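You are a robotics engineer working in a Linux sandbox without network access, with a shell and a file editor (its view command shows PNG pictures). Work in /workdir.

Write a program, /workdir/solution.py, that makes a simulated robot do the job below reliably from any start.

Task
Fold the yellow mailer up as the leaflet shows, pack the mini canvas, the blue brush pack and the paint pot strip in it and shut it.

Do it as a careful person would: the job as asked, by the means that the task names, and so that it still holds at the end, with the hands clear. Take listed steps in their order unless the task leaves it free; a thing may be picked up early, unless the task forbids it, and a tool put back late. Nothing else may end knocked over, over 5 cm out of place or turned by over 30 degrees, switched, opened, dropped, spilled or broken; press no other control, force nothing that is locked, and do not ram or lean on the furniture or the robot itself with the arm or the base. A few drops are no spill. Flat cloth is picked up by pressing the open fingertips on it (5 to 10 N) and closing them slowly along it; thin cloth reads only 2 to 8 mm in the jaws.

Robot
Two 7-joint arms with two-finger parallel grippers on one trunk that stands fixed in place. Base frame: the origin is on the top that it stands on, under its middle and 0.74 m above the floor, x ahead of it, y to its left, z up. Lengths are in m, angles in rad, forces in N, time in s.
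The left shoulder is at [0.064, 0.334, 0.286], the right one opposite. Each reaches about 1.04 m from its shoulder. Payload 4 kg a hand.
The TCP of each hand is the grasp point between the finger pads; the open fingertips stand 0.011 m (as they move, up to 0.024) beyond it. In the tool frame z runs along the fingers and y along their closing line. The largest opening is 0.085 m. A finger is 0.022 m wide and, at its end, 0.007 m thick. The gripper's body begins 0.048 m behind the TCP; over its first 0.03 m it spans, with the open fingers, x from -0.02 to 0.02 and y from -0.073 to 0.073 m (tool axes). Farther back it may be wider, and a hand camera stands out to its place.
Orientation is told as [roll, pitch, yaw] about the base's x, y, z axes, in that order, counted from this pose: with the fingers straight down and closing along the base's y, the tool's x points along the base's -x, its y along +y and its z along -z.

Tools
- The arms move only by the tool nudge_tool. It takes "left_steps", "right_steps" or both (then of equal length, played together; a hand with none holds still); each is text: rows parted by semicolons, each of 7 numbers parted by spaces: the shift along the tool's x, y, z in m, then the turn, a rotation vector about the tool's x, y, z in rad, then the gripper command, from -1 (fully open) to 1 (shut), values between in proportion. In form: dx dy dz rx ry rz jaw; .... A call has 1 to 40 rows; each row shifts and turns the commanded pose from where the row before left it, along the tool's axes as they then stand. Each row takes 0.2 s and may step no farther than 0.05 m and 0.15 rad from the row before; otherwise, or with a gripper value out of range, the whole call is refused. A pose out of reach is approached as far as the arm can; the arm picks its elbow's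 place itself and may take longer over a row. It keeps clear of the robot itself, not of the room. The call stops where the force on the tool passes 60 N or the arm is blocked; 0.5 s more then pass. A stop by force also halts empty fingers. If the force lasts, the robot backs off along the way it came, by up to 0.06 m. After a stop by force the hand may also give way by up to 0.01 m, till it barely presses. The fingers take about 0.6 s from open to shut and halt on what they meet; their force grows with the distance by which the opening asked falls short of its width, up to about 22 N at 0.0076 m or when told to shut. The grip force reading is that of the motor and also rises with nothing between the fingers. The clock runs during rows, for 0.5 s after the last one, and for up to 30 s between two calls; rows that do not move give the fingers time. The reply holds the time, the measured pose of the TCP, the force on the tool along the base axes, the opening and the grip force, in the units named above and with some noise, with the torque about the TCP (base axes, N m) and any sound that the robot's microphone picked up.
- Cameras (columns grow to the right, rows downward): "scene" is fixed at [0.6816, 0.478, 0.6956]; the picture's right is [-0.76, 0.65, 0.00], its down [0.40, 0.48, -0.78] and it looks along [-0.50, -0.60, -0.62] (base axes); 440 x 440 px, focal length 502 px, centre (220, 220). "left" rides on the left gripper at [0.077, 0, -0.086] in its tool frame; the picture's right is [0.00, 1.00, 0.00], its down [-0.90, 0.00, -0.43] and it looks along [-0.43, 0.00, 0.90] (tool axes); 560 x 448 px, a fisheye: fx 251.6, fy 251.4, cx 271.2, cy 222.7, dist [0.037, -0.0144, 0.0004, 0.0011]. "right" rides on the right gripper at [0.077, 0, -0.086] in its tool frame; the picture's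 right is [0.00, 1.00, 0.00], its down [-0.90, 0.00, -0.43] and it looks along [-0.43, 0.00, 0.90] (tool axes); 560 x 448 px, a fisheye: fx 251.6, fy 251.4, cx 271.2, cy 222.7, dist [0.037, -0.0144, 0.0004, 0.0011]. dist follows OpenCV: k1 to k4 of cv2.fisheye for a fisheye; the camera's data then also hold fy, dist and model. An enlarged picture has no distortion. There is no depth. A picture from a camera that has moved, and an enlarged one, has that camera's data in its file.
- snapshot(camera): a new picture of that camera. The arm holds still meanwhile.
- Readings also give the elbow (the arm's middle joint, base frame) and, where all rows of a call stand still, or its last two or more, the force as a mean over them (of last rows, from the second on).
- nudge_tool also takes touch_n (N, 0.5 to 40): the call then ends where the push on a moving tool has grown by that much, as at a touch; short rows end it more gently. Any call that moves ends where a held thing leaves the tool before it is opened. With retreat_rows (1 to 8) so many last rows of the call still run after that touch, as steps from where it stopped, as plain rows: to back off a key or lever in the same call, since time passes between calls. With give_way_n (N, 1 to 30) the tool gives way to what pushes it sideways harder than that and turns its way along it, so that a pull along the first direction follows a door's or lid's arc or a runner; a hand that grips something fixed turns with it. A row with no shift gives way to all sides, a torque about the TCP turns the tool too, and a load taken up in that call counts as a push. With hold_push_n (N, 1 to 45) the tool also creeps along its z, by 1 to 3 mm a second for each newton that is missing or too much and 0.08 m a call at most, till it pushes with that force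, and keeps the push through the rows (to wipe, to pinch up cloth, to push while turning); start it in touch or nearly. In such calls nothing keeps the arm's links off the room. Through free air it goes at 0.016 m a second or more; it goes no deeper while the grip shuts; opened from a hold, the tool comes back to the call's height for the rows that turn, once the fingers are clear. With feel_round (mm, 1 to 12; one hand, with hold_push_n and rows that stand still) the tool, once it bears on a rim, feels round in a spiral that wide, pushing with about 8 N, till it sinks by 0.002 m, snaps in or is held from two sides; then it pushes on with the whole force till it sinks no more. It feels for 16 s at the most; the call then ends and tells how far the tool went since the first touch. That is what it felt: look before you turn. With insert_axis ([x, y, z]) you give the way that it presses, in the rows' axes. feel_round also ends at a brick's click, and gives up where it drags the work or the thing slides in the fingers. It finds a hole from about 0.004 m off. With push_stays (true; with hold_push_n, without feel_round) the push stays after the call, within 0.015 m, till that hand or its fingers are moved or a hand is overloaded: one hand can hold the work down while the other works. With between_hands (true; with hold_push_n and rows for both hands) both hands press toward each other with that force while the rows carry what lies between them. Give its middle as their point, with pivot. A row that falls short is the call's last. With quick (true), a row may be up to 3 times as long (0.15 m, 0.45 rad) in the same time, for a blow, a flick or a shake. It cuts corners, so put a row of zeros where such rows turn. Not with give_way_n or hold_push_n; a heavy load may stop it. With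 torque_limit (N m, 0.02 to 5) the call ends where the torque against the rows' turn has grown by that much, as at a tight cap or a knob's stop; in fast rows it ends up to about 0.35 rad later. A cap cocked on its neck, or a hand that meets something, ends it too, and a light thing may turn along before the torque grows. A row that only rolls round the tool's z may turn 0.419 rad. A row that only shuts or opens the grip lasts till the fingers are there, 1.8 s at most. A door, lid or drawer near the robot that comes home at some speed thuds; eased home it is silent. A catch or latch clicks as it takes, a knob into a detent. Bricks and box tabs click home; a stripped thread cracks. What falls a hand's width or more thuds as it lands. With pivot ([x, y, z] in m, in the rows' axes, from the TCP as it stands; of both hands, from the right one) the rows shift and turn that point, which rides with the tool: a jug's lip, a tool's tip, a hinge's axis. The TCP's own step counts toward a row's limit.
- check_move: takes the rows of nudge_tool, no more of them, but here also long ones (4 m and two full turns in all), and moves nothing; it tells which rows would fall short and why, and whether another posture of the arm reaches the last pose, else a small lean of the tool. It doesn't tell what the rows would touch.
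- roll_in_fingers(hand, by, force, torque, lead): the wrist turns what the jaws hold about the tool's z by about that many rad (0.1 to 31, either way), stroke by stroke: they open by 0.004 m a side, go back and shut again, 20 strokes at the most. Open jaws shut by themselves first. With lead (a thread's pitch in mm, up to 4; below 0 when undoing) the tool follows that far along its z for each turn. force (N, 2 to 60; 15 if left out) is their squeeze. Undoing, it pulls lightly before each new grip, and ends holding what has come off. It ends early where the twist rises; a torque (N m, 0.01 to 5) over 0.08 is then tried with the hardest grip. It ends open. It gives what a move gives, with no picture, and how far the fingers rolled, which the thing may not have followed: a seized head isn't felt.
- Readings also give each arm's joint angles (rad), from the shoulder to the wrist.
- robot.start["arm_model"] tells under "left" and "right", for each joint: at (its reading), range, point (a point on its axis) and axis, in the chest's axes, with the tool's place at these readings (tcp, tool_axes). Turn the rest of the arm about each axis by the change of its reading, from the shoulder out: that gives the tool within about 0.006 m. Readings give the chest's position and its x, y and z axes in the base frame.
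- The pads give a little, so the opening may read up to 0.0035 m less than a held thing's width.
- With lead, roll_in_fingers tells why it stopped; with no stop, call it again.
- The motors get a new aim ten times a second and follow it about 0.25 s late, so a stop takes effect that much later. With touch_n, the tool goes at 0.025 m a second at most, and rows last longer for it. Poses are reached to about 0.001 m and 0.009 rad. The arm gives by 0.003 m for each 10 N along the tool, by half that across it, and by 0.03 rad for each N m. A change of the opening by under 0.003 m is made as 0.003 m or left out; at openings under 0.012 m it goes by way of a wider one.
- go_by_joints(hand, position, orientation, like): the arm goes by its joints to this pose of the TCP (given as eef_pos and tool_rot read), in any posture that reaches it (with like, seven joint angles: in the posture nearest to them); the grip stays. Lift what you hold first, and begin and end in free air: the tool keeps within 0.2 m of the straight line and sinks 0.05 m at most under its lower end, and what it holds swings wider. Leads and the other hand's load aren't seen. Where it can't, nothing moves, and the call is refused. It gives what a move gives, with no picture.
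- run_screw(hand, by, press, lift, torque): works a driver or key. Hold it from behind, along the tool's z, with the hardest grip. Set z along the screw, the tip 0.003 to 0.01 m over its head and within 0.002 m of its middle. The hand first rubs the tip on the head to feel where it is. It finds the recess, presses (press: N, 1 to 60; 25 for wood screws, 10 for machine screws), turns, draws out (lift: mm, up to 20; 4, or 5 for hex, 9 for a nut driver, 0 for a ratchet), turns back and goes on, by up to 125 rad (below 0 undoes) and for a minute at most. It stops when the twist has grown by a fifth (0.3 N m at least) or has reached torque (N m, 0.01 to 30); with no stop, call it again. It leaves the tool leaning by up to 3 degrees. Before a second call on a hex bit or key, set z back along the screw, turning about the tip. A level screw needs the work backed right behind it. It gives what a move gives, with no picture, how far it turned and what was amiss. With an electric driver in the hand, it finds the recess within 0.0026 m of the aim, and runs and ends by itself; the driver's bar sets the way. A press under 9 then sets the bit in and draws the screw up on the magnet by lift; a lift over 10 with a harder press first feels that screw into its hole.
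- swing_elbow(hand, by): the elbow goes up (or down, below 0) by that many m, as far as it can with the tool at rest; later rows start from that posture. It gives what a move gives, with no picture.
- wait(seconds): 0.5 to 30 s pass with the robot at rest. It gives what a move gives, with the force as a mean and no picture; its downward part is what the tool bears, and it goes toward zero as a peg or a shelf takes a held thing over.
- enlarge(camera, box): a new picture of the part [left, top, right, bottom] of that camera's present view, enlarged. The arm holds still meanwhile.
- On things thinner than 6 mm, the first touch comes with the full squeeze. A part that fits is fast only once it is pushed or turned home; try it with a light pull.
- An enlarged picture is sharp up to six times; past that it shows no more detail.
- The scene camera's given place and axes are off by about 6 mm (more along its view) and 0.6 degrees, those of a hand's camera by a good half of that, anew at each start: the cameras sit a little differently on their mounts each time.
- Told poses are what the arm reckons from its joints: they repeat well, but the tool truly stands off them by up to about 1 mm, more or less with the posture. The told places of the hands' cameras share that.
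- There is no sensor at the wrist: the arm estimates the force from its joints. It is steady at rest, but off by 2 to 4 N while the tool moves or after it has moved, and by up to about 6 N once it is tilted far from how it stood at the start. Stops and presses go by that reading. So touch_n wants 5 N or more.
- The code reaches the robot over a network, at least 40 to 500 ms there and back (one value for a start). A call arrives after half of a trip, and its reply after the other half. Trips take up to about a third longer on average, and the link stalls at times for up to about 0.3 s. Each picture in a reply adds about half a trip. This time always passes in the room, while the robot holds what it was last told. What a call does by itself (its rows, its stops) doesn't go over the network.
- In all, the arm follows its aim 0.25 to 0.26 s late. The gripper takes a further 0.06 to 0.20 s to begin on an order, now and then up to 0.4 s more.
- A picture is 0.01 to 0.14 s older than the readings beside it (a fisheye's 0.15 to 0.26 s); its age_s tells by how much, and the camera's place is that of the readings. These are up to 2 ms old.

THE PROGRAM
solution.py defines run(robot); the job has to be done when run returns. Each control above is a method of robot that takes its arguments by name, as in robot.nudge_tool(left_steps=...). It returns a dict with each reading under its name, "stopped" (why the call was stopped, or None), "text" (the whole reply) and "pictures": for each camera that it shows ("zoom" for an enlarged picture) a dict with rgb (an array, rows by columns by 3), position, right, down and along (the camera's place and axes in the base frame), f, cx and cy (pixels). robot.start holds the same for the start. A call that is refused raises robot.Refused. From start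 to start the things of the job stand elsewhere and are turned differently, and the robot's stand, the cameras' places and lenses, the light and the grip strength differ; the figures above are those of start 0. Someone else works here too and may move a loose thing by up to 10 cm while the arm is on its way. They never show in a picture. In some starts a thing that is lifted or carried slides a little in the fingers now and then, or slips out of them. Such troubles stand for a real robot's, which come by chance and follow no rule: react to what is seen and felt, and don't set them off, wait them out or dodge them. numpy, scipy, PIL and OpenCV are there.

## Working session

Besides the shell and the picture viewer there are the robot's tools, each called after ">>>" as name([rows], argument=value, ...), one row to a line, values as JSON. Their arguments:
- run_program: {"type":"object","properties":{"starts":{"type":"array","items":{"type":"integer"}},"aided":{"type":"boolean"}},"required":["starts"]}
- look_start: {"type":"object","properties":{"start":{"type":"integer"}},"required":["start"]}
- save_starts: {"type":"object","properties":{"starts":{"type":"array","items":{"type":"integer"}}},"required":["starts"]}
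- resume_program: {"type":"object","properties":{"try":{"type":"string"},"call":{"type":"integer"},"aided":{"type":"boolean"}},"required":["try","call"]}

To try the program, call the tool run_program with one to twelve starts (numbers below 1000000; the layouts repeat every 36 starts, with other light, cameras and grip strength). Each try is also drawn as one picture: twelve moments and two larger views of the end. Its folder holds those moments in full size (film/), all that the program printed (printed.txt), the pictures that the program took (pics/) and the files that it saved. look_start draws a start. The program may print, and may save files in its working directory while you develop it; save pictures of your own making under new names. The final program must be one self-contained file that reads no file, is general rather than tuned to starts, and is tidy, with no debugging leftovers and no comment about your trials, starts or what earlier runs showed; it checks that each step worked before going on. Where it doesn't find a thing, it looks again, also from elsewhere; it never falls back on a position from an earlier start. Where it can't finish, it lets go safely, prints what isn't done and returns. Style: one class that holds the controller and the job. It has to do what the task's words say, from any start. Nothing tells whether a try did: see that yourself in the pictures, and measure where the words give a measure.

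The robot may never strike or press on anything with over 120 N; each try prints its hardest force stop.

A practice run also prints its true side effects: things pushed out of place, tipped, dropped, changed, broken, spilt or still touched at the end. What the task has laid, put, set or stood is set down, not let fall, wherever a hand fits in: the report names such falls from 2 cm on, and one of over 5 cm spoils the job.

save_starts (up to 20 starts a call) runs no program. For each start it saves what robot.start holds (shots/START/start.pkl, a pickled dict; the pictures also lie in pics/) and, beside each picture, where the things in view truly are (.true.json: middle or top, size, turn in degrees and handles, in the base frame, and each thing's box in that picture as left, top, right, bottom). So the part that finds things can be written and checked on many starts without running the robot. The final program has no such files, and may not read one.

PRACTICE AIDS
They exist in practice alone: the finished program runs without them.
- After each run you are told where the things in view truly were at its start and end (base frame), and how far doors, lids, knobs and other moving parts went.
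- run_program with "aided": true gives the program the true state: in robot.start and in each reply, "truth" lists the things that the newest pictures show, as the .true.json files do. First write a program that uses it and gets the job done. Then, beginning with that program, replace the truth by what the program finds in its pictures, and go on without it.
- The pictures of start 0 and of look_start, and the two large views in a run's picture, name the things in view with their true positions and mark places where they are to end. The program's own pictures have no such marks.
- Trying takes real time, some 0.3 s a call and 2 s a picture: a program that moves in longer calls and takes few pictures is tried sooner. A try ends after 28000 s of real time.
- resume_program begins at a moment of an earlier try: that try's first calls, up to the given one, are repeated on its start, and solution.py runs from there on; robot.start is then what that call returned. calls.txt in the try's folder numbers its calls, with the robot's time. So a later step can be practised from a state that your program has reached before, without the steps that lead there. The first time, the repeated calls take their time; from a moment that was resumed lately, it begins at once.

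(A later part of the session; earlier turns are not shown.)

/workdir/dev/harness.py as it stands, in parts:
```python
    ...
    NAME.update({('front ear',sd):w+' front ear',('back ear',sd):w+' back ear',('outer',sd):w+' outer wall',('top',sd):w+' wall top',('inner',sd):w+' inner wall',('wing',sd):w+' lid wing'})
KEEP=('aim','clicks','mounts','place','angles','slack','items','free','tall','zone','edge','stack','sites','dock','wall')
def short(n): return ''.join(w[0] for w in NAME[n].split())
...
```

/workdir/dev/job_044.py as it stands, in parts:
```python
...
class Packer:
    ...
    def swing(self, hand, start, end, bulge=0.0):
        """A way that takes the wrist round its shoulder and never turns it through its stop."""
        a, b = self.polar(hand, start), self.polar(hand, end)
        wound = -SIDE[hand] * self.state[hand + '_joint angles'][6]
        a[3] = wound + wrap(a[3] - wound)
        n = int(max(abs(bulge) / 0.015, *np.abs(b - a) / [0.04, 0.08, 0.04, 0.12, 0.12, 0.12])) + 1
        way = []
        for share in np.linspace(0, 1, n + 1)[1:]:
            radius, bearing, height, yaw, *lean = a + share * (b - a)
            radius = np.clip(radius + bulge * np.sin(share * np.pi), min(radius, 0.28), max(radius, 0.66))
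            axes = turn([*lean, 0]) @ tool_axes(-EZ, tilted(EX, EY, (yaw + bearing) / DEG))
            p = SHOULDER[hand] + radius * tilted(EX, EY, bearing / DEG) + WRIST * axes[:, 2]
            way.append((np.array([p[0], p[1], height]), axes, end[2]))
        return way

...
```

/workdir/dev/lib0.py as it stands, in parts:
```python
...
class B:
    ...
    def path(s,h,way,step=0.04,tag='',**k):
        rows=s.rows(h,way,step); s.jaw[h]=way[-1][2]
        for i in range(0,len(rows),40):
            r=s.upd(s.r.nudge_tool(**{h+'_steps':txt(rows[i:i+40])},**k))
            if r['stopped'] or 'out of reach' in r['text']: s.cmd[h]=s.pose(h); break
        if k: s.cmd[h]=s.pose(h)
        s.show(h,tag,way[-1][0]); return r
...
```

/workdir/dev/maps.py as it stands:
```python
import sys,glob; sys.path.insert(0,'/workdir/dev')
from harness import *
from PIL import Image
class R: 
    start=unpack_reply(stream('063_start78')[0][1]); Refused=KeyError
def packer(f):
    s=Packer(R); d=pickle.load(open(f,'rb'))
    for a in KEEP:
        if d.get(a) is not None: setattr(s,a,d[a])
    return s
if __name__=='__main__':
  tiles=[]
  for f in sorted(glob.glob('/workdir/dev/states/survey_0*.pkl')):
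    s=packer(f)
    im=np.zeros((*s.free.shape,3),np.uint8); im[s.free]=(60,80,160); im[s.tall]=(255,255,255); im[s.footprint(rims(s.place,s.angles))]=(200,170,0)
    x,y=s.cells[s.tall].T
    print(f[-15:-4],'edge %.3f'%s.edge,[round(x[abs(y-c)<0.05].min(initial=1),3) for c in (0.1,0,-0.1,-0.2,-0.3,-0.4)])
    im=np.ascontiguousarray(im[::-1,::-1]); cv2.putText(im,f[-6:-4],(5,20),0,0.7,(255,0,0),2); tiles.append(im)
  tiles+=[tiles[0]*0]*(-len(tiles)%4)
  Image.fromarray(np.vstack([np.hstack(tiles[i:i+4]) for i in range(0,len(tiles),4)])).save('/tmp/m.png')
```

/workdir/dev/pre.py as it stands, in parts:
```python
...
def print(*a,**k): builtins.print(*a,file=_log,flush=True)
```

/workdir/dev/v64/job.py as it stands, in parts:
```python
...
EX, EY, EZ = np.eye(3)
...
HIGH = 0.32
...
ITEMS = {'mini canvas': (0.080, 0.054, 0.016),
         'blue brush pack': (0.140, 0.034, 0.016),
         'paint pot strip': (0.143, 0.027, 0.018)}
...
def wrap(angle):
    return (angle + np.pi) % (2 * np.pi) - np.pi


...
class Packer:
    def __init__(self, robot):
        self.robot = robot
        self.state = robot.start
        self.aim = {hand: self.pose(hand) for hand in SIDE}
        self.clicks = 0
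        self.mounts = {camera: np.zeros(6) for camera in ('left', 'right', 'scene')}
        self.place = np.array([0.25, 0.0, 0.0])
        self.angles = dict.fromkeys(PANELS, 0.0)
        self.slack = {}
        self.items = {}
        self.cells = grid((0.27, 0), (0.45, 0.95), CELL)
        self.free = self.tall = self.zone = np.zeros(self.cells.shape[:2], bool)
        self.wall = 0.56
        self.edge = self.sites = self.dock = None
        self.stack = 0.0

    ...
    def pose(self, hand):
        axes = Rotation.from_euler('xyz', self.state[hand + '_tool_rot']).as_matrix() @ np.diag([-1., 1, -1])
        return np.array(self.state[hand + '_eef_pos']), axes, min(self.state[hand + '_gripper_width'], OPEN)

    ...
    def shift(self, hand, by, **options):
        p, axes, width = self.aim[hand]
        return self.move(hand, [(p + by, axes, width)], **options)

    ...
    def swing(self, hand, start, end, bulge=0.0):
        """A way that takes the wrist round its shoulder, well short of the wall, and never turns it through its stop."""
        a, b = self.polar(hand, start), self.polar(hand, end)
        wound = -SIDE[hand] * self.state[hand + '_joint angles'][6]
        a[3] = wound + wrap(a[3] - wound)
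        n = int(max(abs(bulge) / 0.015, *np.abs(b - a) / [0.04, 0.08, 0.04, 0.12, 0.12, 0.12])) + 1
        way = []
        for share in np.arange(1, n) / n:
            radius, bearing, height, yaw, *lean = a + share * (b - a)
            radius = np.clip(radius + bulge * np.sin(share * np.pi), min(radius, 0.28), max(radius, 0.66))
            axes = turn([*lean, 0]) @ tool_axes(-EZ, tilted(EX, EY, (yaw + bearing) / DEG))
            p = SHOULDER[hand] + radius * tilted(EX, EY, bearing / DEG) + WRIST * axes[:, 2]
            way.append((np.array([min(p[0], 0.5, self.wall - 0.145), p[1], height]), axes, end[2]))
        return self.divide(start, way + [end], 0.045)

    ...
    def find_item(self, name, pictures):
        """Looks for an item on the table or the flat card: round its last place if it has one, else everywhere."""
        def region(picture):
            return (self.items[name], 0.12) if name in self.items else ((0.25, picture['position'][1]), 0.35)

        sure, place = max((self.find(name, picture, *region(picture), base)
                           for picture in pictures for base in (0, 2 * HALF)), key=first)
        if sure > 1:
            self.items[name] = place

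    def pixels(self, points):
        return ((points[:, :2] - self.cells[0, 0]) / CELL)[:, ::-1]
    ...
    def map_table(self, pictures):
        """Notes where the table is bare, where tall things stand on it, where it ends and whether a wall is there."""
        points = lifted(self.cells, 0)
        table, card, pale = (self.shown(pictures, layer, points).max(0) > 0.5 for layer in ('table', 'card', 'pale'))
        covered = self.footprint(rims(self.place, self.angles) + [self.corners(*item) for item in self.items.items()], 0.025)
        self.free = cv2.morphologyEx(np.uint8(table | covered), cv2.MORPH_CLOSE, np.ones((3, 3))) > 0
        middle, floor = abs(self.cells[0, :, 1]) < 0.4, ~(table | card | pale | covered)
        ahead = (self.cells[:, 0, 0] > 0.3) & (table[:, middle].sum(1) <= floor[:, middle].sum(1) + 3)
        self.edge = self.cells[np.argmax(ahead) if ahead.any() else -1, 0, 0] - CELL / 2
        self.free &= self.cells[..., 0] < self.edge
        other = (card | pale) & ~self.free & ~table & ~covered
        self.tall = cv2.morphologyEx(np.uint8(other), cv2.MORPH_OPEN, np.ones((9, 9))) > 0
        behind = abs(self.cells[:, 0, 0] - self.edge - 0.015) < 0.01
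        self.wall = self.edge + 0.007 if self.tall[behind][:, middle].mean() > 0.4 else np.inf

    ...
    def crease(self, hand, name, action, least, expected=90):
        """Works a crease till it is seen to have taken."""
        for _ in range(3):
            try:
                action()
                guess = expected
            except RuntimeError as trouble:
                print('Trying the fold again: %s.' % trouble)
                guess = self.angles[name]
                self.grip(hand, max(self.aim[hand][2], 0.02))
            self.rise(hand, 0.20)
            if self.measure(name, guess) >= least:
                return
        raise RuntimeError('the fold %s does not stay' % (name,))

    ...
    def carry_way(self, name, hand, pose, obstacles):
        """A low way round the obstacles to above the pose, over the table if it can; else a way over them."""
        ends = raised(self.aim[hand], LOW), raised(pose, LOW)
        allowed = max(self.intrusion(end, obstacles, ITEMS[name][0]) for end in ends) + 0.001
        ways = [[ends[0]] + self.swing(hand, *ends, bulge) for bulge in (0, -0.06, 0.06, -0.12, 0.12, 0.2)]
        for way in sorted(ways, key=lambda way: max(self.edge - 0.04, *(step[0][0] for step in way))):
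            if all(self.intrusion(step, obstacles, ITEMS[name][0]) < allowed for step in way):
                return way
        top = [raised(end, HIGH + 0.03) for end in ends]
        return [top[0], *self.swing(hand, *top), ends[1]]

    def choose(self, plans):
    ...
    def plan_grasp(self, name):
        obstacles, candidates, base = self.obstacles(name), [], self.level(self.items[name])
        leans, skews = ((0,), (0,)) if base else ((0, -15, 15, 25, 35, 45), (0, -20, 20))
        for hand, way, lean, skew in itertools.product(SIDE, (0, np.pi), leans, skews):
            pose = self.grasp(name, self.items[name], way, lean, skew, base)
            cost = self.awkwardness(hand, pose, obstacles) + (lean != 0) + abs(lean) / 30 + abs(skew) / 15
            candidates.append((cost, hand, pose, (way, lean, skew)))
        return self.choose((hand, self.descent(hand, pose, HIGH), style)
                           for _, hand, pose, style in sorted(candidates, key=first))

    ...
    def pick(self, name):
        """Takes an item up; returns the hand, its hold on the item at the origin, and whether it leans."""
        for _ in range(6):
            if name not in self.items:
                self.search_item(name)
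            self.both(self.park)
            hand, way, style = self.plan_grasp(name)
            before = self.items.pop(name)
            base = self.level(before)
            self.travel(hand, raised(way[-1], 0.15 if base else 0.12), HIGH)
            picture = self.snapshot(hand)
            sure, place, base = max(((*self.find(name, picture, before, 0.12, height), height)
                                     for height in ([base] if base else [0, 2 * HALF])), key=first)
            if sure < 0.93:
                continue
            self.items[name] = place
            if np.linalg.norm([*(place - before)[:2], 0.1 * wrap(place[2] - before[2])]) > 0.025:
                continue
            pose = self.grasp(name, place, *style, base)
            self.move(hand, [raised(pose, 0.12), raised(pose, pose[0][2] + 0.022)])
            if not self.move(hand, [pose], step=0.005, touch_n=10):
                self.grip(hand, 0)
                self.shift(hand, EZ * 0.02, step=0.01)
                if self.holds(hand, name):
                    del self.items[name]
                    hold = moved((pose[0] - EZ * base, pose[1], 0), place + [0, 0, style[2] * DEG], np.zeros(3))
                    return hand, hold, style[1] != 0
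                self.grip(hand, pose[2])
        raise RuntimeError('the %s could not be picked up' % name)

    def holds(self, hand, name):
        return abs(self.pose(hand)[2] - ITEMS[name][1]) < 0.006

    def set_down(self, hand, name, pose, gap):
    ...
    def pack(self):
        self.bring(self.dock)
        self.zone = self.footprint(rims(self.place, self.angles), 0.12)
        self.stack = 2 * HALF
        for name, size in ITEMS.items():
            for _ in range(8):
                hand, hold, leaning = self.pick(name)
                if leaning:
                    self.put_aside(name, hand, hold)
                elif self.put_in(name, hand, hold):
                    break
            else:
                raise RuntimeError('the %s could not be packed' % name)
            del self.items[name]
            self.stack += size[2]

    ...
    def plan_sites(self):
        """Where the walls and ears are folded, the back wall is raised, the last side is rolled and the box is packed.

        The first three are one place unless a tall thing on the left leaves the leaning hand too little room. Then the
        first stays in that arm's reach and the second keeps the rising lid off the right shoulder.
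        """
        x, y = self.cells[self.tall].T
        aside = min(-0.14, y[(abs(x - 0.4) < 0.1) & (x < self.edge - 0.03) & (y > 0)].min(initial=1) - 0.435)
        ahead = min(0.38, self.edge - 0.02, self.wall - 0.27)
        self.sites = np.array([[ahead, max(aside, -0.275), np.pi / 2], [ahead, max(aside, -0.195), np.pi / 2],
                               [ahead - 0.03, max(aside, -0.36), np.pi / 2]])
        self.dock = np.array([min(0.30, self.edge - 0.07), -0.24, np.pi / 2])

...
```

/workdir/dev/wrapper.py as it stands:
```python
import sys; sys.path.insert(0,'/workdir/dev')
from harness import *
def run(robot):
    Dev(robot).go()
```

```bash
cd /workdir/dev; python - <<'E'
s=open('job.py').read()
def rep(a,b):
    global s
    assert s.count(a)==1,(s.count(a),a)
    s=s.replace(a,b)
rep('''        self.wall = 0.56
''','''        self.stands = np.zeros((0, 2))
        self.wall = 0.56
''')
rep('''        """A way that takes the wrist round its shoulder, well short of the wall, and never turns it through its stop."""
''','''        """A way that takes the wrist round its shoulder and never turns it through its stop.

        It keeps well short of the wall, and does not come down beside a thing that stands on the table.
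        """
''')
rep('''            way.append((np.array([min(p[0], 0.5, self.wall - 0.145), p[1], height]), axes, end[2]))
''','''            p[0] = min(p[0], 0.5, self.wall - 0.145)
            room = np.linalg.norm(self.stands - p[:2], axis=1).min(initial=1)
            p[2] = np.clip(HIGH + 0.1 - room, height, max(a[2], b[2]))
            way.append((p, axes, end[2]))
''')
rep('''        behind = abs(self.cells[:, 0, 0] - self.edge - 0.015) < 0.01
''','''        self.stands = self.cells[self.tall & (self.cells[..., 0] > 0.2) & (self.cells[..., 0] < self.edge - 0.03)]
        behind = abs(self.cells[:, 0, 0] - self.edge - 0.015) < 0.01
''')
rep('''        x, y = self.cells[self.tall].T
        aside = min(-0.14, y[(abs(x - 0.4) < 0.1) & (x < self.edge - 0.03) & (y > 0)].min(initial=1) - 0.435)
''','''        x, y = self.stands.T
        aside = min(-0.14, y[(abs(x - 0.4) < 0.1) & (y > 0)].min(initial=1) - 0.435)
''')
rep('''        return [top[0], *self.swing(hand, *top), ends[1]]
''','''        return [top[0], *self.swing(hand, *top, -0.2), ends[1]]
''')
rep('''        """A low way round the obstacles to above the pose, over the table if it can; else a way over them."""
''','''        """A low way round the obstacles to above the pose, over the table if it can; else a high one near the shoulder."""
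''')
rep('''        """Works a crease till it is seen to have taken."""
        for _ in range(3):''','''        """Works a crease till it is seen to have taken."""
        for _ in range(4):''')
rep('''(lean != 0) + abs(lean) / 30 + abs(skew) / 15''','''any((lean, skew)) + abs(lean) / 30 + abs(skew) / 15''')
rep('''        """Takes an item up; returns the hand, its hold on the item at the origin, and whether it leans."""
        for _ in range(6):''','''        """Takes an item up; returns the hand, its hold on the item at the origin, and whether it leans or is askew."""
        for _ in range(10):''')
rep('''            self.items[name] = place
            if np.linalg.norm([*(place - before)[:2], 0.1 * wrap(place[2] - before[2])]) > 0.025:
''','''            place[2] = before[2] + wrap(2 * (place[2] - before[2])) / 2
            self.items[name] = place
            if np.linalg.norm((place - before) * [1, 1, 0.1]) > 0.025:
''')
rep('''                self.shift(hand, EZ * 0.02, step=0.01)
                if self.holds(hand, name):
''','''                if self.holds(hand, name):
                    self.shift(hand, EZ * 0.02, step=0.01)
                if self.holds(hand, name):
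''')
rep('''return hand, hold, style[1] != 0''','''return hand, hold, any(style[1:])''')
rep('''        return abs(self.pose(hand)[2] - ITEMS[name][1]) < 0.006
''','''        return -0.006 < self.pose(hand)[2] - ITEMS[name][1] < 0.012
''')
rep('''                hand, hold, leaning = self.pick(name)
                if leaning:''','''                hand, hold, awry = self.pick(name)
                if awry:''')
open('job.py','w').write(s)
h=open('harness.py').read()
h=h.replace("'dock','wall')","'dock','wall','stands')")
open('harness.py','w').write(h)
E
python - <<'E'
import sys; sys.path.insert(0,'/workdir/dev')
from maps import *
for f in sorted(glob.glob('/workdir/dev/states/survey_0*.pkl')):
    s=packer(f); st=s.cells[s.tall & (s.cells[..., 0] > 0.2) & (s.cells[..., 0] < s.edge - 0.03)]
    L=st[st[:,1]>-0.1]; Rr=st[st[:,1]<=-0.1]
    print(f[-15:-4], len(L) and (L.min(0).round(2),L.max(0).round(2)), len(Rr) and (Rr.min(0).round(2),Rr.max(0).round(2)))
E
```

```text
047_start37 0 (array([ 0.2 , -0.94]), array([ 0.33, -0.75]))
047_start40 (array([0.2, 0.4]), array([0.61, 0.94])) (array([ 0.2 , -0.94]), array([ 0.61, -0.27]))
047_start43 0 (array([ 0.2 , -0.94]), array([ 0.38, -0.85]))
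047_start44 0 (array([ 0.2 , -0.94]), array([ 0.43, -0.85]))
047_start48 (array([0.2, 0.8]), array([0.24, 0.92])) (array([ 0.2 , -0.94]), array([ 0.33, -0.75]))
047_start53 (array([0.2 , 0.24]), array([0.61, 0.94])) (array([ 0.2 , -0.94]), array([ 0.61, -0.38]))
047_start60 (array([0.2 , 0.72]), array([0.32, 0.92])) (array([ 0.2 , -0.94]), array([ 0.38, -0.8 ]))
047_start69 (array([0.2 , 0.08]), array([0.61, 0.94])) (array([ 0.36, -0.94]), array([ 0.61, -0.6 ]))
057_start72 (array([0.2 , 0.82]), array([0.22, 0.86])) (array([ 0.2 , -0.94]), array([ 0.43, -0.85]))
057_start74 (array([0.2 , 0.62]), array([0.32, 0.88])) (array([ 0.2 , -0.94]), array([ 0.38, -0.9 ]))
057_start75 (array([0.2 , 0.72]), array([0.31, 0.86])) (array([ 0.2 , -0.94]), array([ 0.38, -0.8 ]))
057_start77 (array([0.2 , 0.38]), array([0.61, 0.94])) (array([ 0.36, -0.94]), array([ 0.61, -0.27]))
057_start81 (array([0.2 , 0.55]), array([0.43, 0.78])) (array([ 0.2 , -0.94]), array([ 0.43, -0.8 ]))
057_start82 (array([0.2 , 0.62]), array([0.26, 0.94])) (array([ 0.2 , -0.94]), array([ 0.38, -0.9 ]))
057_start83 (array([0.2 , 0.49]), array([0.23, 0.73])) (array([ 0.2 , -0.94]), array([ 0.33, -0.85]))
057_start86 (array([0.2, 0.3]), array([0.61, 0.94])) (array([ 0.36, -0.94]), array([ 0.61, -0.39]))
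057_start87 (array([0.2 , 0.38]), array([0.61, 0.94])) (array([ 0.36, -0.94]), array([ 0.61, -0.27]))
057_start88 (array([0.2 , 0.77]), array([0.23, 0.81])) (array([ 0.2 , -0.94]), array([ 0.43, -0.9 ]))
057_start90 (array([0.2 , 0.72]), array([0.32, 0.92])) (array([ 0.2 , -0.94]), array([ 0.38, -0.8 ]))
063_start78 (array([0.2 , 0.43]), array([0.56, 0.94])) (array([ 0.2 , -0.94]), array([ 0.56, -0.2 ]))
063_start93 (array([0.2, 0.4]), array([0.56, 0.94])) (array([ 0.2 , -0.94]), array([ 0.56, -0.22]))
```

```bash
cd /workdir; mkdir -p dev/v65; cp dev/job.py dev/v65/job.py; cp dev/wrapper.py solution.py; df -h /workdir | tail -1; du -sh runs
```

```text
/dev/vda        252G  6.6G   75G   9% /
4.9G	runs
```

>>> run_program(starts=[167,169,170,171,172,173,175,176,178,179,145,161], aided=true)

```text
start 167: the program ran to its end; ended at 956 s after 498 calls; force stops 0; side effects: none; picture: runs/065_start167/film.png
truly, at the start (base frame, m): yellow mailer middle [0.194, -0.174, 0.002], turned 79.0 degrees; mini canvas middle [0.354, 0.122, 0.008], turned -86.0 degrees; yellow mailer inside top [0.19, -0.173, 0.003], turned 79.0 degrees; blue brush pack middle [0.311, -0.56, 0.008], turned -169.0 degrees; paint pot strip middle [0.393, 0.258, 0.009], turned 90.0 degrees; yellow mailer left front ear middle [0.268, -0.32, 0.002], turned to -0.0 degrees (shut 90.0, open 0.0); yellow mailer right front ear middle [0.317, -0.067, 0.002], turned to -0.0 degrees (shut 90.0, open 0.0); yellow mailer front wall middle [0.293, -0.193, 0.002], turned to 0.0 degrees (shut 90.0, open 0.0); yellow mailer left inner wall middle [0.152, -0.392, 0.002], turned to 0.0 degrees (shut 90.0, open 0.0); yellow mailer right inner wall middle [0.236, 0.044, 0.002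], turned to 0.0 degrees (shut 90.0, open 0.0)
truly, at the end (base frame, m): yellow mailer middle [0.293, -0.242, 0.002], turned 89.0 degrees; yellow mailer left wall top middle [0.29, -0.342, 0.077], turned to 89.1 degrees (shut 90.0, open 0.0); yellow mailer right wall top middle [0.295, -0.141, 0.077], turned to 90.5 degrees (shut 90.0, open 0.0); yellow mailer left outer wall middle [0.29, -0.345, 0.039], turned to 89.6 degrees (shut 90.0, open 0.0); yellow mailer right outer wall middle [0.295, -0.138, 0.039], turned to 89.6 degrees (shut 90.0, open 0.0); yellow mailer left lid wing middle [0.29, -0.33, 0.046], turned to 97.5 degrees (shut 90.0, open 0.0); yellow mailer left inner wall middle [0.291, -0.338, 0.04], turned to 90.3 degrees (shut 90.0, open 0.0); yellow mailer right lid wing middle [0.294, -0.153, 0.046], turned to 96.9 degrees (shut 90.0, open 0.0); yellow mailer right inner wall middle [0.295, -0.145, 0.04], turned to 89.0 degrees (shut 90.0, open 0.0); yellow mailer lid middle [0.292, -0.242, 0.074], turned to 91.2 degrees (shut 90.0, open 0.0); yellow mailer front wall middle [0.357, -0.243, 0.039], turned to 89.4 degrees (shut 90.0, open 0.0); yellow mailer tuck flap middle [0.354, -0.243, 0.038], turned to 88.5 degrees (shut 90.0, open 0.0); yellow mailer back wall middle [0.229, -0.24, 0.039], turned to 90.9 degrees (shut 90.0, open 0.0); leaflet middle [0.0, -0.617, 0.133], turned 94.0 degrees
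truly, parts that move: yellow mailer left front ear turns from 90 (shut) to 0 (open) degrees: -0 at the start, -26.7 to 156.2 on the way, 89.6 at the end; yellow mailer right front ear turns from 90 (shut) to 0 (open) degrees: -0 at the start, -26.7 to 156.2 on the way, 89.7 at the end; yellow mailer front wall turns from 90 (shut) to 0 (open) degrees: 0 at the start, 0 to 146.2 on the way, 89.4 at the end; yellow mailer left inner wall turns from 90 (shut) to 0 (open) degrees: 0 at the start, 0 to 122.3 on the way, 90.3 at the end; yellow mailer right inner wall turns from 90 (shut) to 0 (open) degrees: 0 at the start, 0 to 108.5 on the way, 89 at the end; yellow mailer left wall top turns from 90 (shut) to 0 (open) degrees: 0 at the start, 0 to 90.8 on the way, 89.1 at the end; yellow mailer left outer wall turns from 90 (shut) to 0 (open) degrees: -0 at the start, -0 to 90.4 on the way, 89.6 at the end; yellow mailer right wall top turns from 90 (shut) to 0 (open) degrees: 0 at the start, 0 to 90.9 on the way, 90.5 at the end

start 169: the program ran to its end; ended at 858 s after 475 calls; force stops 0; side effects: none; picture: runs/065_start169/film.png
truly, at the start (base frame, m): yellow mailer middle [0.285, -0.259, 0.002], turned 93.0 degrees; mini canvas middle [0.157, 0.208, 0.008], turned 128.0 degrees; yellow mailer inside top [0.281, -0.259, 0.003], turned 93.0 degrees; blue brush pack middle [0.159, -0.722, 0.008], turned -36.0 degrees; paint pot strip middle [0.128, 0.024, 0.009], turned 48.0 degrees; yellow mailer left inner wall middle [0.297, -0.48, 0.002], turned to 0.0 degrees (shut 90.0, open 0.0); yellow mailer left wall top middle [0.294, -0.44, 0.002], turned to 0.0 degrees (shut 90.0, open 0.0); yellow mailer left front ear middle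 [0.392, -0.382, 0.002], turned to -0.0 degrees (shut 90.0, open 0.0); yellow mailer left outer wall middle [0.292, -0.399, 0.002], turned to -0.0 degrees (shut 90.0, open 0.0); yellow mailer right front ear middle [0.378, -0.124, 0.002], turned to -0.0 degrees (shut 90.0, open 0.0); yellow mailer right inner wall middle [0.272, -0.037, 0.002], turned to 0.0 degrees (shut 90.0, open 0.0); yellow mailer right wall top middle [0.275, -0.077, 0.002], turned to 0.0 degrees (shut 90.0, open 0.0); yellow mailer front wall middle [0.386, -0.253, 0.002], turned to 0.0 degrees (shut 90.0, open 0.0); yellow mailer right outer wall middle [0.277, -0.118, 0.002], turned to -0.0 degrees (shut 90.0, open 0.0); yellow mailer left back ear middle [0.191, -0.393, 0.002], turned to 0.0 degrees (shut 90.0, open 0.0)
truly, at the end (base frame, m): yellow mailer middle [0.292, -0.24, 0.002], turned 91.0 degrees; yellow mailer right wall top middle [0.29, -0.14, 0.077], turned to 90.7 degrees (shut 90.0, open 0.0); yellow mailer left wall top middle [0.294, -0.34, 0.076], turned to 91.7 degrees (shut 90.0, open 0.0); yellow mailer right outer wall middle [0.29, -0.137, 0.039], turned to 89.6 degrees (shut 90.0, open 0.0); yellow mailer left outer wall middle [0.294, -0.344, 0.039], turned to 89.6 degrees (shut 90.0, open 0.0); yellow mailer right lid wing middle [0.289, -0.152, 0.046], turned to 98.3 degrees (shut 90.0, open 0.0); yellow mailer right inner wall middle [0.29, -0.144, 0.039], turned to 88.7 degrees (shut 90.0, open 0.0); yellow mailer left lid wing middle [0.293, -0.329, 0.046], turned to 96.4 degrees (shut 90.0, open 0.0); yellow mailer left inner wall middle [0.294, -0.337, 0.039], turned to 87.8 degrees (shut 90.0, open 0.0); yellow mailer lid middle [0.292, -0.24, 0.074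], turned to 91.1 degrees (shut 90.0, open 0.0); yellow mailer front wall middle [0.356, -0.239, 0.039], turned to 89.4 degrees (shut 90.0, open 0.0); yellow mailer back wall middle [0.229, -0.242, 0.039], turned to 91.0 degrees (shut 90.0, open 0.0)
truly, parts that move: yellow mailer left inner wall turns from 90 (shut) to 0 (open) degrees: 0 at the start, 0 to 109.4 on the way, 87.8 at the end; yellow mailer left wall top turns from 90 (shut) to 0 (open) degrees: 0 at the start, 0 to 93 on the way, 91.7 at the end; yellow mailer left front ear turns from 90 (shut) to 0 (open) degrees: -0 at the start, -27.5 to 156.2 on the way, 89.6 at the end; yellow mailer left outer wall turns from 90 (shut) to 0 (open) degrees: -0 at the start, -0 to 90.3 on the way, 89.6 at the end; yellow mailer right front ear turns from 90 (shut) to 0 (open) degrees: -0 at the start, -27.5 to 155.8 on the way, 89.7 at the end; yellow mailer right inner wall turns from 90 (shut) to 0 (open) degrees: 0 at the start, 0 to 109.1 on the way, 88.7 at the end; yellow mailer right wall top turns from 90 (shut) to 0 (open) degrees: 0 at the start, 0 to 91.2 on the way, 90.7 at the end; yellow mailer front wall turns from 90 (shut) to 0 (open) degrees: 0 at the start, 0 to 146.5 on the way, 89.4 at the end

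start 170: the program ran to its end; ended at 854 s after 477 calls; force stops 0; side effects: none; picture: runs/065_start170/film.png
truly, at the start (base frame, m): yellow mailer middle [0.278, -0.069, 0.002], turned 122.0 degrees; mini canvas middle [0.043, 0.182, 0.008], turned -39.0 degrees; yellow mailer inside top [0.275, -0.071, 0.003], turned 122.0 degrees; blue brush pack middle [0.33, -0.426, 0.008], turned 91.0 degrees; paint pot strip middle [0.354, 0.302, 0.009], turned -9.0 degrees; yellow mailer left inner wall middle [0.396, -0.258, 0.002], turned to 0.0 degrees (shut 90.0, open 0.0); yellow mailer left wall top middle [0.375, -0.223, 0.002], turned to 0.0 degrees (shut 90.0, open 0.0); yellow mailer left outer wall middle [0.353, -0.189, 0.002], turned to -0.0 degrees (shut 90.0, open 0.0); yellow mailer left front ear middle [0.432, -0.125, 0.002], turned to -0.0 degrees (shut 90.0, open 0.0); yellow mailer left back ear middle [0.262, -0.232, 0.002], turned to 0.0 degrees (shut 90.0, open 0.0); yellow mailer front wall middle [0.364, -0.016, 0.002], turned to 0.0 degrees (shut 90.0, open 0.0); yellow mailer right front ear middle [0.295, 0.093, 0.002], turned to -0.0 degrees (shut 90.0, open 0.0); yellow mailer left lid wing middle [0.171, -0.278, 0.002], turned to 0.0 degrees (shut 90.0, open 0.0); yellow mailer right outer wall middle [0.203, 0.05, 0.002], turned to -0.0 degrees (shut 90.0, open 0.0); yellow mailer right wall top middle [0.182, 0.085, 0.002], turned to 0.0 degrees (shut 90.0, open 0.0); yellow mailer back wall middle [0.192, -0.123, 0.002], turned to -0.0 degrees (shut 90.0, open 0.0)
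truly, at the end (base frame, m): yellow mailer right wall top middle [0.301, -0.142, 0.076], turned to 91.2 degrees (shut 90.0, open 0.0); yellow mailer left wall top middle [0.3, -0.342, 0.077], turned to 87.1 degrees (shut 90.0, open 0.0); yellow mailer right outer wall middle [0.301, -0.138, 0.039], turned to 89.6 degrees (shut 90.0, open 0.0); yellow mailer left outer wall middle [0.3, -0.345, 0.039], turned to 89.6 degrees (shut 90.0, open 0.0); yellow mailer right lid wing middle [0.299, -0.153, 0.046], turned to 96.8 degrees (shut 90.0, open 0.0); yellow mailer right inner wall middle [0.301, -0.145, 0.039], turned to 88.2 degrees (shut 90.0, open 0.0); yellow mailer left inner wall middle [0.3, -0.338, 0.04], turned to 92.3 degrees (shut 90.0, open 0.0); yellow mailer left lid wing middle [0.299, -0.33, 0.046], turned to 97.8 degrees (shut 90.0, open 0.0); yellow mailer lid middle [0.3, -0.242, 0.074], turned to 91.2 degrees (shut 90.0, open 0.0); yellow mailer front wall middle [0.365, -0.242, 0.039], turned to 89.4 degrees (shut 90.0, open 0.0); yellow mailer tuck flap middle [0.361, -0.242, 0.038], turned to 88.4 degrees (shut 90.0, open 0.0); yellow mailer back wall middle [0.237, -0.241, 0.039], turned to 90.9 degrees (shut 90.0, open 0.0)
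truly, parts that move: yellow mailer left inner wall turns from 90 (shut) to 0 (open) degrees: 0 at the start, 0 to 124.7 on the way, 92.3 at the end; yellow mailer left wall top turns from 90 (shut) to 0 (open) degrees: 0 at the start, 0 to 89.1 on the way, 87.1 at the end; yellow mailer left outer wall turns from 90 (shut) to 0 (open) degrees: -0 at the start, -0 to 90.4 on the way, 89.6 at the end; yellow mailer left front ear turns from 90 (shut) to 0 (open) degrees: -0 at the start, -22.4 to 156.6 on the way, 89.6 at the end; yellow mailer left back ear turns from 90 (shut) to 0 (open) degrees: 0 at the start, 0 to 165.5 on the way, 89.6 at the end; yellow mailer front wall turns from 90 (shut) to 0 (open) degrees: 0 at the start, 0 to 144.7 on the way, 89.4 at the end; yellow mailer right front ear turns from 90 (shut) to 0 (open) degrees: -0 at the start, -22.4 to 156.6 on the way, 89.6 at the end; yellow mailer left lid wing turns from 90 (shut) to 0 (open) degrees: 0 at the start, 0 to 170.4 on the way, 97.8 at the end

start 171: the program ran to its end; ended at 975 s after 533 calls; force stops 0; side effects: none; picture: runs/065_start171/film.png
truly, at the start (base frame, m): yellow mailer middle [0.209, 0.12, 0.002], turned 95.0 degrees; mini canvas middle [0.074, 0.568, 0.008], turned 98.0 degrees; yellow mailer inside top [0.205, 0.119, 0.003], turned 95.0 degrees; blue brush pack middle [0.292, -0.261, 0.008], turned 76.0 degrees; paint pot strip middle [0.359, 0.361, 0.009], turned 23.0 degrees; yellow mailer left front ear middle [0.32, 0.0, 0.002], turned to -0.0 degrees (shut 90.0, open 0.0); yellow mailer front wall middle [0.309, 0.129, 0.002], turned to 0.0 degrees (shut 90.0, open 0.0); yellow mailer left outer wall middle [0.221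, -0.021, 0.002], turned to -0.0 degrees (shut 90.0, open 0.0); yellow mailer left wall top middle [0.225, -0.061, 0.002], turned to 0.0 degrees (shut 90.0, open 0.0); yellow mailer left inner wall middle [0.229, -0.101, 0.002], turned to 0.0 degrees (shut 90.0, open 0.0); yellow mailer right front ear middle [0.297, 0.257, 0.002], turned to -0.0 degrees (shut 90.0, open 0.0); yellow mailer left back ear middle [0.12, -0.018, 0.002], turned to 0.0 degrees (shut 90.0, open 0.0); yellow mailer right outer wall middle [0.196, 0.26, 0.002], turned to -0.0 degrees (shut 90.0, open 0.0); yellow mailer back wall middle [0.107, 0.111, 0.002], turned to -0.0 degrees (shut 90.0, open 0.0); yellow mailer right wall top middle [0.192, 0.301, 0.002], turned to 0.0 degrees (shut 90.0, open 0.0); yellow mailer right back ear middle [0.097, 0.239, 0.002], turned to 0.0 degrees (shut 90.0, open 0.0)
truly, at the end (base frame, m): yellow mailer right wall top middle [0.295, -0.144, 0.077], turned to 87.2 degrees (shut 90.0, open 0.0); yellow mailer left wall top middle [0.295, -0.344, 0.077], turned to 89.6 degrees (shut 90.0, open 0.0); yellow mailer left front ear middle [0.331, -0.344, 0.038], turned to 89.6 degrees (shut 90.0, open 0.0); yellow mailer right outer wall middle [0.295, -0.14, 0.039], turned to 89.6 degrees (shut 90.0, open 0.0); yellow mailer left outer wall middle [0.295, -0.347, 0.039], turned to 89.6 degrees (shut 90.0, open 0.0); yellow mailer right lid wing middle [0.294, -0.155, 0.046], turned to 96.8 degrees (shut 90.0, open 0.0); yellow mailer right inner wall middle [0.295, -0.147, 0.04], turned to 92.2 degrees (shut 90.0, open 0.0); yellow mailer left lid wing middle [0.294, -0.333, 0.046], turned to 96.5 degrees (shut 90.0, open 0.0); yellow mailer left inner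 wall middle [0.295, -0.34, 0.04], turned to 89.9 degrees (shut 90.0, open 0.0); yellow mailer lid middle [0.295, -0.244, 0.074], turned to 91.1 degrees (shut 90.0, open 0.0); yellow mailer front wall middle [0.36, -0.244, 0.039], turned to 89.3 degrees (shut 90.0, open 0.0); yellow mailer tuck flap middle [0.357, -0.244, 0.038], turned to 88.5 degrees (shut 90.0, open 0.0); yellow mailer back wall middle [0.232, -0.244, 0.039], turned to 91.0 degrees (shut 90.0, open 0.0)
truly, parts that move: yellow mailer left front ear turns from 90 (shut) to 0 (open) degrees: -0 at the start, -25.8 to 155.9 on the way, 89.6 at the end; yellow mailer front wall turns from 90 (shut) to 0 (open) degrees: 0 at the start, 0 to 145.9 on the way, 89.3 at the end; yellow mailer left outer wall turns from 90 (shut) to 0 (open) degrees: -0 at the start, -0 to 91.7 on the way, 89.6 at the end; yellow mailer left wall top turns from 90 (shut) to 0 (open) degrees: 0 at the start, 0 to 91.4 on the way, 89.6 at the end; yellow mailer left inner wall turns from 90 (shut) to 0 (open) degrees: 0 at the start, 0 to 120.6 on the way, 89.9 at the end; yellow mailer right front ear turns from 90 (shut) to 0 (open) degrees: -0 at the start, -25.8 to 153.8 on the way, 89.6 at the end; yellow mailer left back ear turns from 90 (shut) to 0 (open) degrees: 0 at the start, 0 to 166.1 on the way, 89.6 at the end; yellow mailer right outer wall turns from 90 (shut) to 0 (open) degrees: -0 at the start, -0 to 90.4 on the way, 89.6 at the end

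start 172: the program ran to its end; ended at 964 s after 473 calls; force stops 0; side effects: none; picture: runs/065_start172/film.png
truly, at the start (base frame, m): yellow mailer middle [0.201, -0.134, 0.002], turned 112.0 degrees; mini canvas middle [0.04, 0.184, 0.008], turned -48.0 degrees; yellow mailer inside top [0.197, -0.136, 0.003], turned 112.0 degrees; blue brush pack middle [0.148, -0.562, 0.008], turned -132.0 degrees; paint pot strip middle [0.246, 0.224, 0.009], turned 78.0 degrees; yellow mailer front wall middle [0.295, -0.097, 0.002], turned to 0.0 degrees (shut 90.0, open 0.0); yellow mailer right front ear middle [0.246, 0.023, 0.002], turned to -0.0 degrees (shut 90.0, open 0.0); yellow mailer left front ear middle [0.342, -0.217, 0.002], turned to -0.0 degrees (shut 90.0, open 0.0); yellow mailer right outer wall middle [0.148, -0.003, 0.002], turned to -0.0 degrees (shut 90.0, open 0.0); yellow mailer left outer wall middle [0.253, -0.265, 0.002], turned to -0.0 degrees (shut 90.0, open 0.0); yellow mailer right wall top middle [0.133, 0.035, 0.002], turned to 0.0 degrees (shut 90.0, open 0.0); yellow mailer left wall top middle [0.268, -0.303, 0.002], turned to 0.0 degrees (shut 90.0, open 0.0); yellow mailer right inner wall middle [0.118, 0.072, 0.002], turned to 0.0 degrees (shut 90.0, open 0.0); yellow mailer left inner wall middle [0.283, -0.34, 0.002], turned to 0.0 degrees (shut 90.0, open 0.0); yellow mailer back wall middle [0.106, -0.172, 0.002], turned to -0.0 degrees (shut 90.0, open 0.0); yellow mailer right back ear middle [0.06, -0.052, 0.002], turned to 0.0 degrees (shut 90.0, open 0.0)
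truly, at the end (base frame, m): yellow mailer right wall top middle [0.29, -0.14, 0.077], turned to 90.7 degrees (shut 90.0, open 0.0); yellow mailer left wall top middle [0.286, -0.341, 0.077], turned to 90.7 degrees (shut 90.0, open 0.0); yellow mailer left front ear middle [0.322, -0.341, 0.038], turned to 89.6 degrees (shut 90.0, open 0.0); yellow mailer right outer wall middle [0.29, -0.137, 0.039], turned to 89.6 degrees (shut 90.0, open 0.0); yellow mailer left outer wall middle [0.286, -0.344, 0.039], turned to 89.6 degrees (shut 90.0, open 0.0); yellow mailer right lid wing middle [0.288, -0.152, 0.046], turned to 97.0 degrees (shut 90.0, open 0.0); yellow mailer right inner wall middle [0.289, -0.144, 0.039], turned to 88.8 degrees (shut 90.0, open 0.0); yellow mailer left inner wall middle [0.286, -0.337, 0.039], turned to 88.7 degrees (shut 90.0, open 0.0); yellow mailer left lid wing middle [0.285, -0.328, 0.046], turned to 99.8 degrees (shut 90.0, open 0.0); yellow mailer lid middle [0.287, -0.24, 0.074], turned to 91.2 degrees (shut 90.0, open 0.0); yellow mailer front wall middle [0.352, -0.241, 0.039], turned to 89.4 degrees (shut 90.0, open 0.0); yellow mailer tuck flap middle [0.349, -0.241, 0.038], turned to 88.4 degrees (shut 90.0, open 0.0); yellow mailer back wall middle [0.224, -0.239, 0.039], turned to 90.9 degrees (shut 90.0, open 0.0)
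truly, parts that move: yellow mailer front wall turns from 90 (shut) to 0 (open) degrees: 0 at the start, 0 to 145.8 on the way, 89.4 at the end; yellow mailer right front ear turns from 90 (shut) to 0 (open) degrees: -0 at the start, -25.6 to 156 on the way, 89.7 at the end; yellow mailer left front ear turns from 90 (shut) to 0 (open) degrees: -0 at the start, -25.6 to 156.2 on the way, 89.6 at the end; yellow mailer right outer wall turns from 90 (shut) to 0 (open) degrees: -0 at the start, -0 to 90.5 on the way, 89.6 at the end; yellow mailer left outer wall turns from 90 (shut) to 0 (open) degrees: -0 at the start, -0 to 90.8 on the way, 89.6 at the end; yellow mailer right wall top turns from 90 (shut) to 0 (open) degrees: 0 at the start, -0.1 to 91.5 on the way, 90.7 at the end; yellow mailer left wall top turns from 90 (shut) to 0 (open) degrees: 0 at the start, 0 to 92.7 on the way, 90.7 at the end; yellow mailer right inner wall turns from 90 (shut) to 0 (open) degrees: 0 at the start, 0 to 109.7 on the way, 88.8 at the end

start 173: the program ran to its end; ended at 569 s after 314 calls; force stops 0; side effects: none; picture: runs/065_start173/film.png
truly, at the start (base frame, m): yellow mailer middle [0.283, -0.069, 0.002], turned 115.0 degrees; mini canvas middle [0.016, 0.223, 0.008], turned 10.0 degrees; yellow mailer inside top [0.28, -0.071, 0.003], turned 115.0 degrees; blue brush pack middle [0.155, -0.568, 0.008], turned -159.0 degrees; paint pot strip middle [0.172, 0.319, 0.009], turned 88.0 degrees; yellow mailer left inner wall middle [0.378, -0.27, 0.002], turned to 0.0 degrees (shut 90.0, open 0.0); yellow mailer right front ear middle [0.319, 0.09, 0.002], turned to -0.0 degrees (shut 90.0, open 0.0); yellow mailer left wall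 top middle [0.361, -0.234, 0.002], turned to 0.0 degrees (shut 90.0, open 0.0); yellow mailer front wall middle [0.375, -0.026, 0.002], turned to 0.0 degrees (shut 90.0, open 0.0); yellow mailer left outer wall middle [0.344, -0.197, 0.002], turned to -0.0 degrees (shut 90.0, open 0.0); yellow mailer left front ear middle [0.429, -0.143, 0.002], turned to -0.0 degrees (shut 90.0, open 0.0); yellow mailer right outer wall middle [0.223, 0.058, 0.002], turned to -0.0 degrees (shut 90.0, open 0.0); yellow mailer left back ear middle [0.248, -0.229, 0.002], turned to 0.0 degrees (shut 90.0, open 0.0); yellow mailer right wall top middle [0.205, 0.095, 0.002], turned to 0.0 degrees (shut 90.0, open 0.0); yellow mailer right inner wall middle [0.188, 0.131, 0.002], turned to 0.0 degrees (shut 90.0, open 0.0); yellow mailer left lid wing middle [0.152, -0.264, 0.002], turned to 0.0 degrees (shut 90.0, open 0.0)
truly, at the end (base frame, m): yellow mailer middle [0.301, -0.24, 0.002], turned 90.0 degrees; mini canvas middle [0.016, 0.223, 0.008], turned 10.0 degrees; yellow mailer inside top [0.297, -0.24, 0.003], turned 90.0 degrees; blue brush pack middle [0.155, -0.568, 0.008], turned -159.0 degrees; paint pot strip middle [0.172, 0.319, 0.009], turned 88.0 degrees; yellow mailer left lid wing middle [0.236, -0.36, 0.139], turned to 0.2 degrees (shut 90.0, open 0.0); yellow mailer left wall top middle [0.301, -0.34, 0.076], turned to 92.7 degrees (shut 90.0, open 0.0); yellow mailer tuck flap middle [0.234, -0.24, 0.235], turned to -0.0 degrees (shut 90.0, open 0.0); yellow mailer left outer wall middle [0.301, -0.344, 0.039], turned to 89.6 degrees (shut 90.0, open 0.0); yellow mailer lid middle [0.235, -0.24, 0.139], turned to 0.0 degrees (shut 90.0, open 0.0); yellow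 mailer front wall middle [0.365, -0.24, 0.039], turned to 89.9 degrees (shut 90.0, open 0.0); yellow mailer back wall middle [0.236, -0.24, 0.039], turned to 89.4 degrees (shut 90.0, open 0.0)
truly, parts that move: yellow mailer left inner wall turns from 90 (shut) to 0 (open) degrees: 0 at the start, 0 to 110.5 on the way, 86.8 at the end; yellow mailer right front ear turns from 90 (shut) to 0 (open) degrees: -0 at the start, -25.6 to 154.8 on the way, 89.6 at the end; yellow mailer left wall top turns from 90 (shut) to 0 (open) degrees: 0 at the start, 0 to 93.7 on the way, 92.7 at the end; yellow mailer front wall turns from 90 (shut) to 0 (open) degrees: 0 at the start, 0 to 145.9 on the way, 89.9 at the end; yellow mailer left outer wall turns from 90 (shut) to 0 (open) degrees: -0 at the start, -0 to 90.9 on the way, 89.6 at the end; yellow mailer left front ear turns from 90 (shut) to 0 (open) degrees: -0 at the start, -25.6 to 153.8 on the way, 89.6 at the end; yellow mailer right outer wall turns from 90 (shut) to 0 (open) degrees: -0 at the start, -0 to 91.3 on the way, 89.6 at the end; yellow mailer left back ear turns from 90 (shut) to 0 (open) degrees: 0 at the start, 0 to 165.9 on the way, 89.6 at the end

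start 175: the program ran to its end; ended at 967 s after 497 calls; force stops 0; side effects: none; picture: runs/065_start175/film.png
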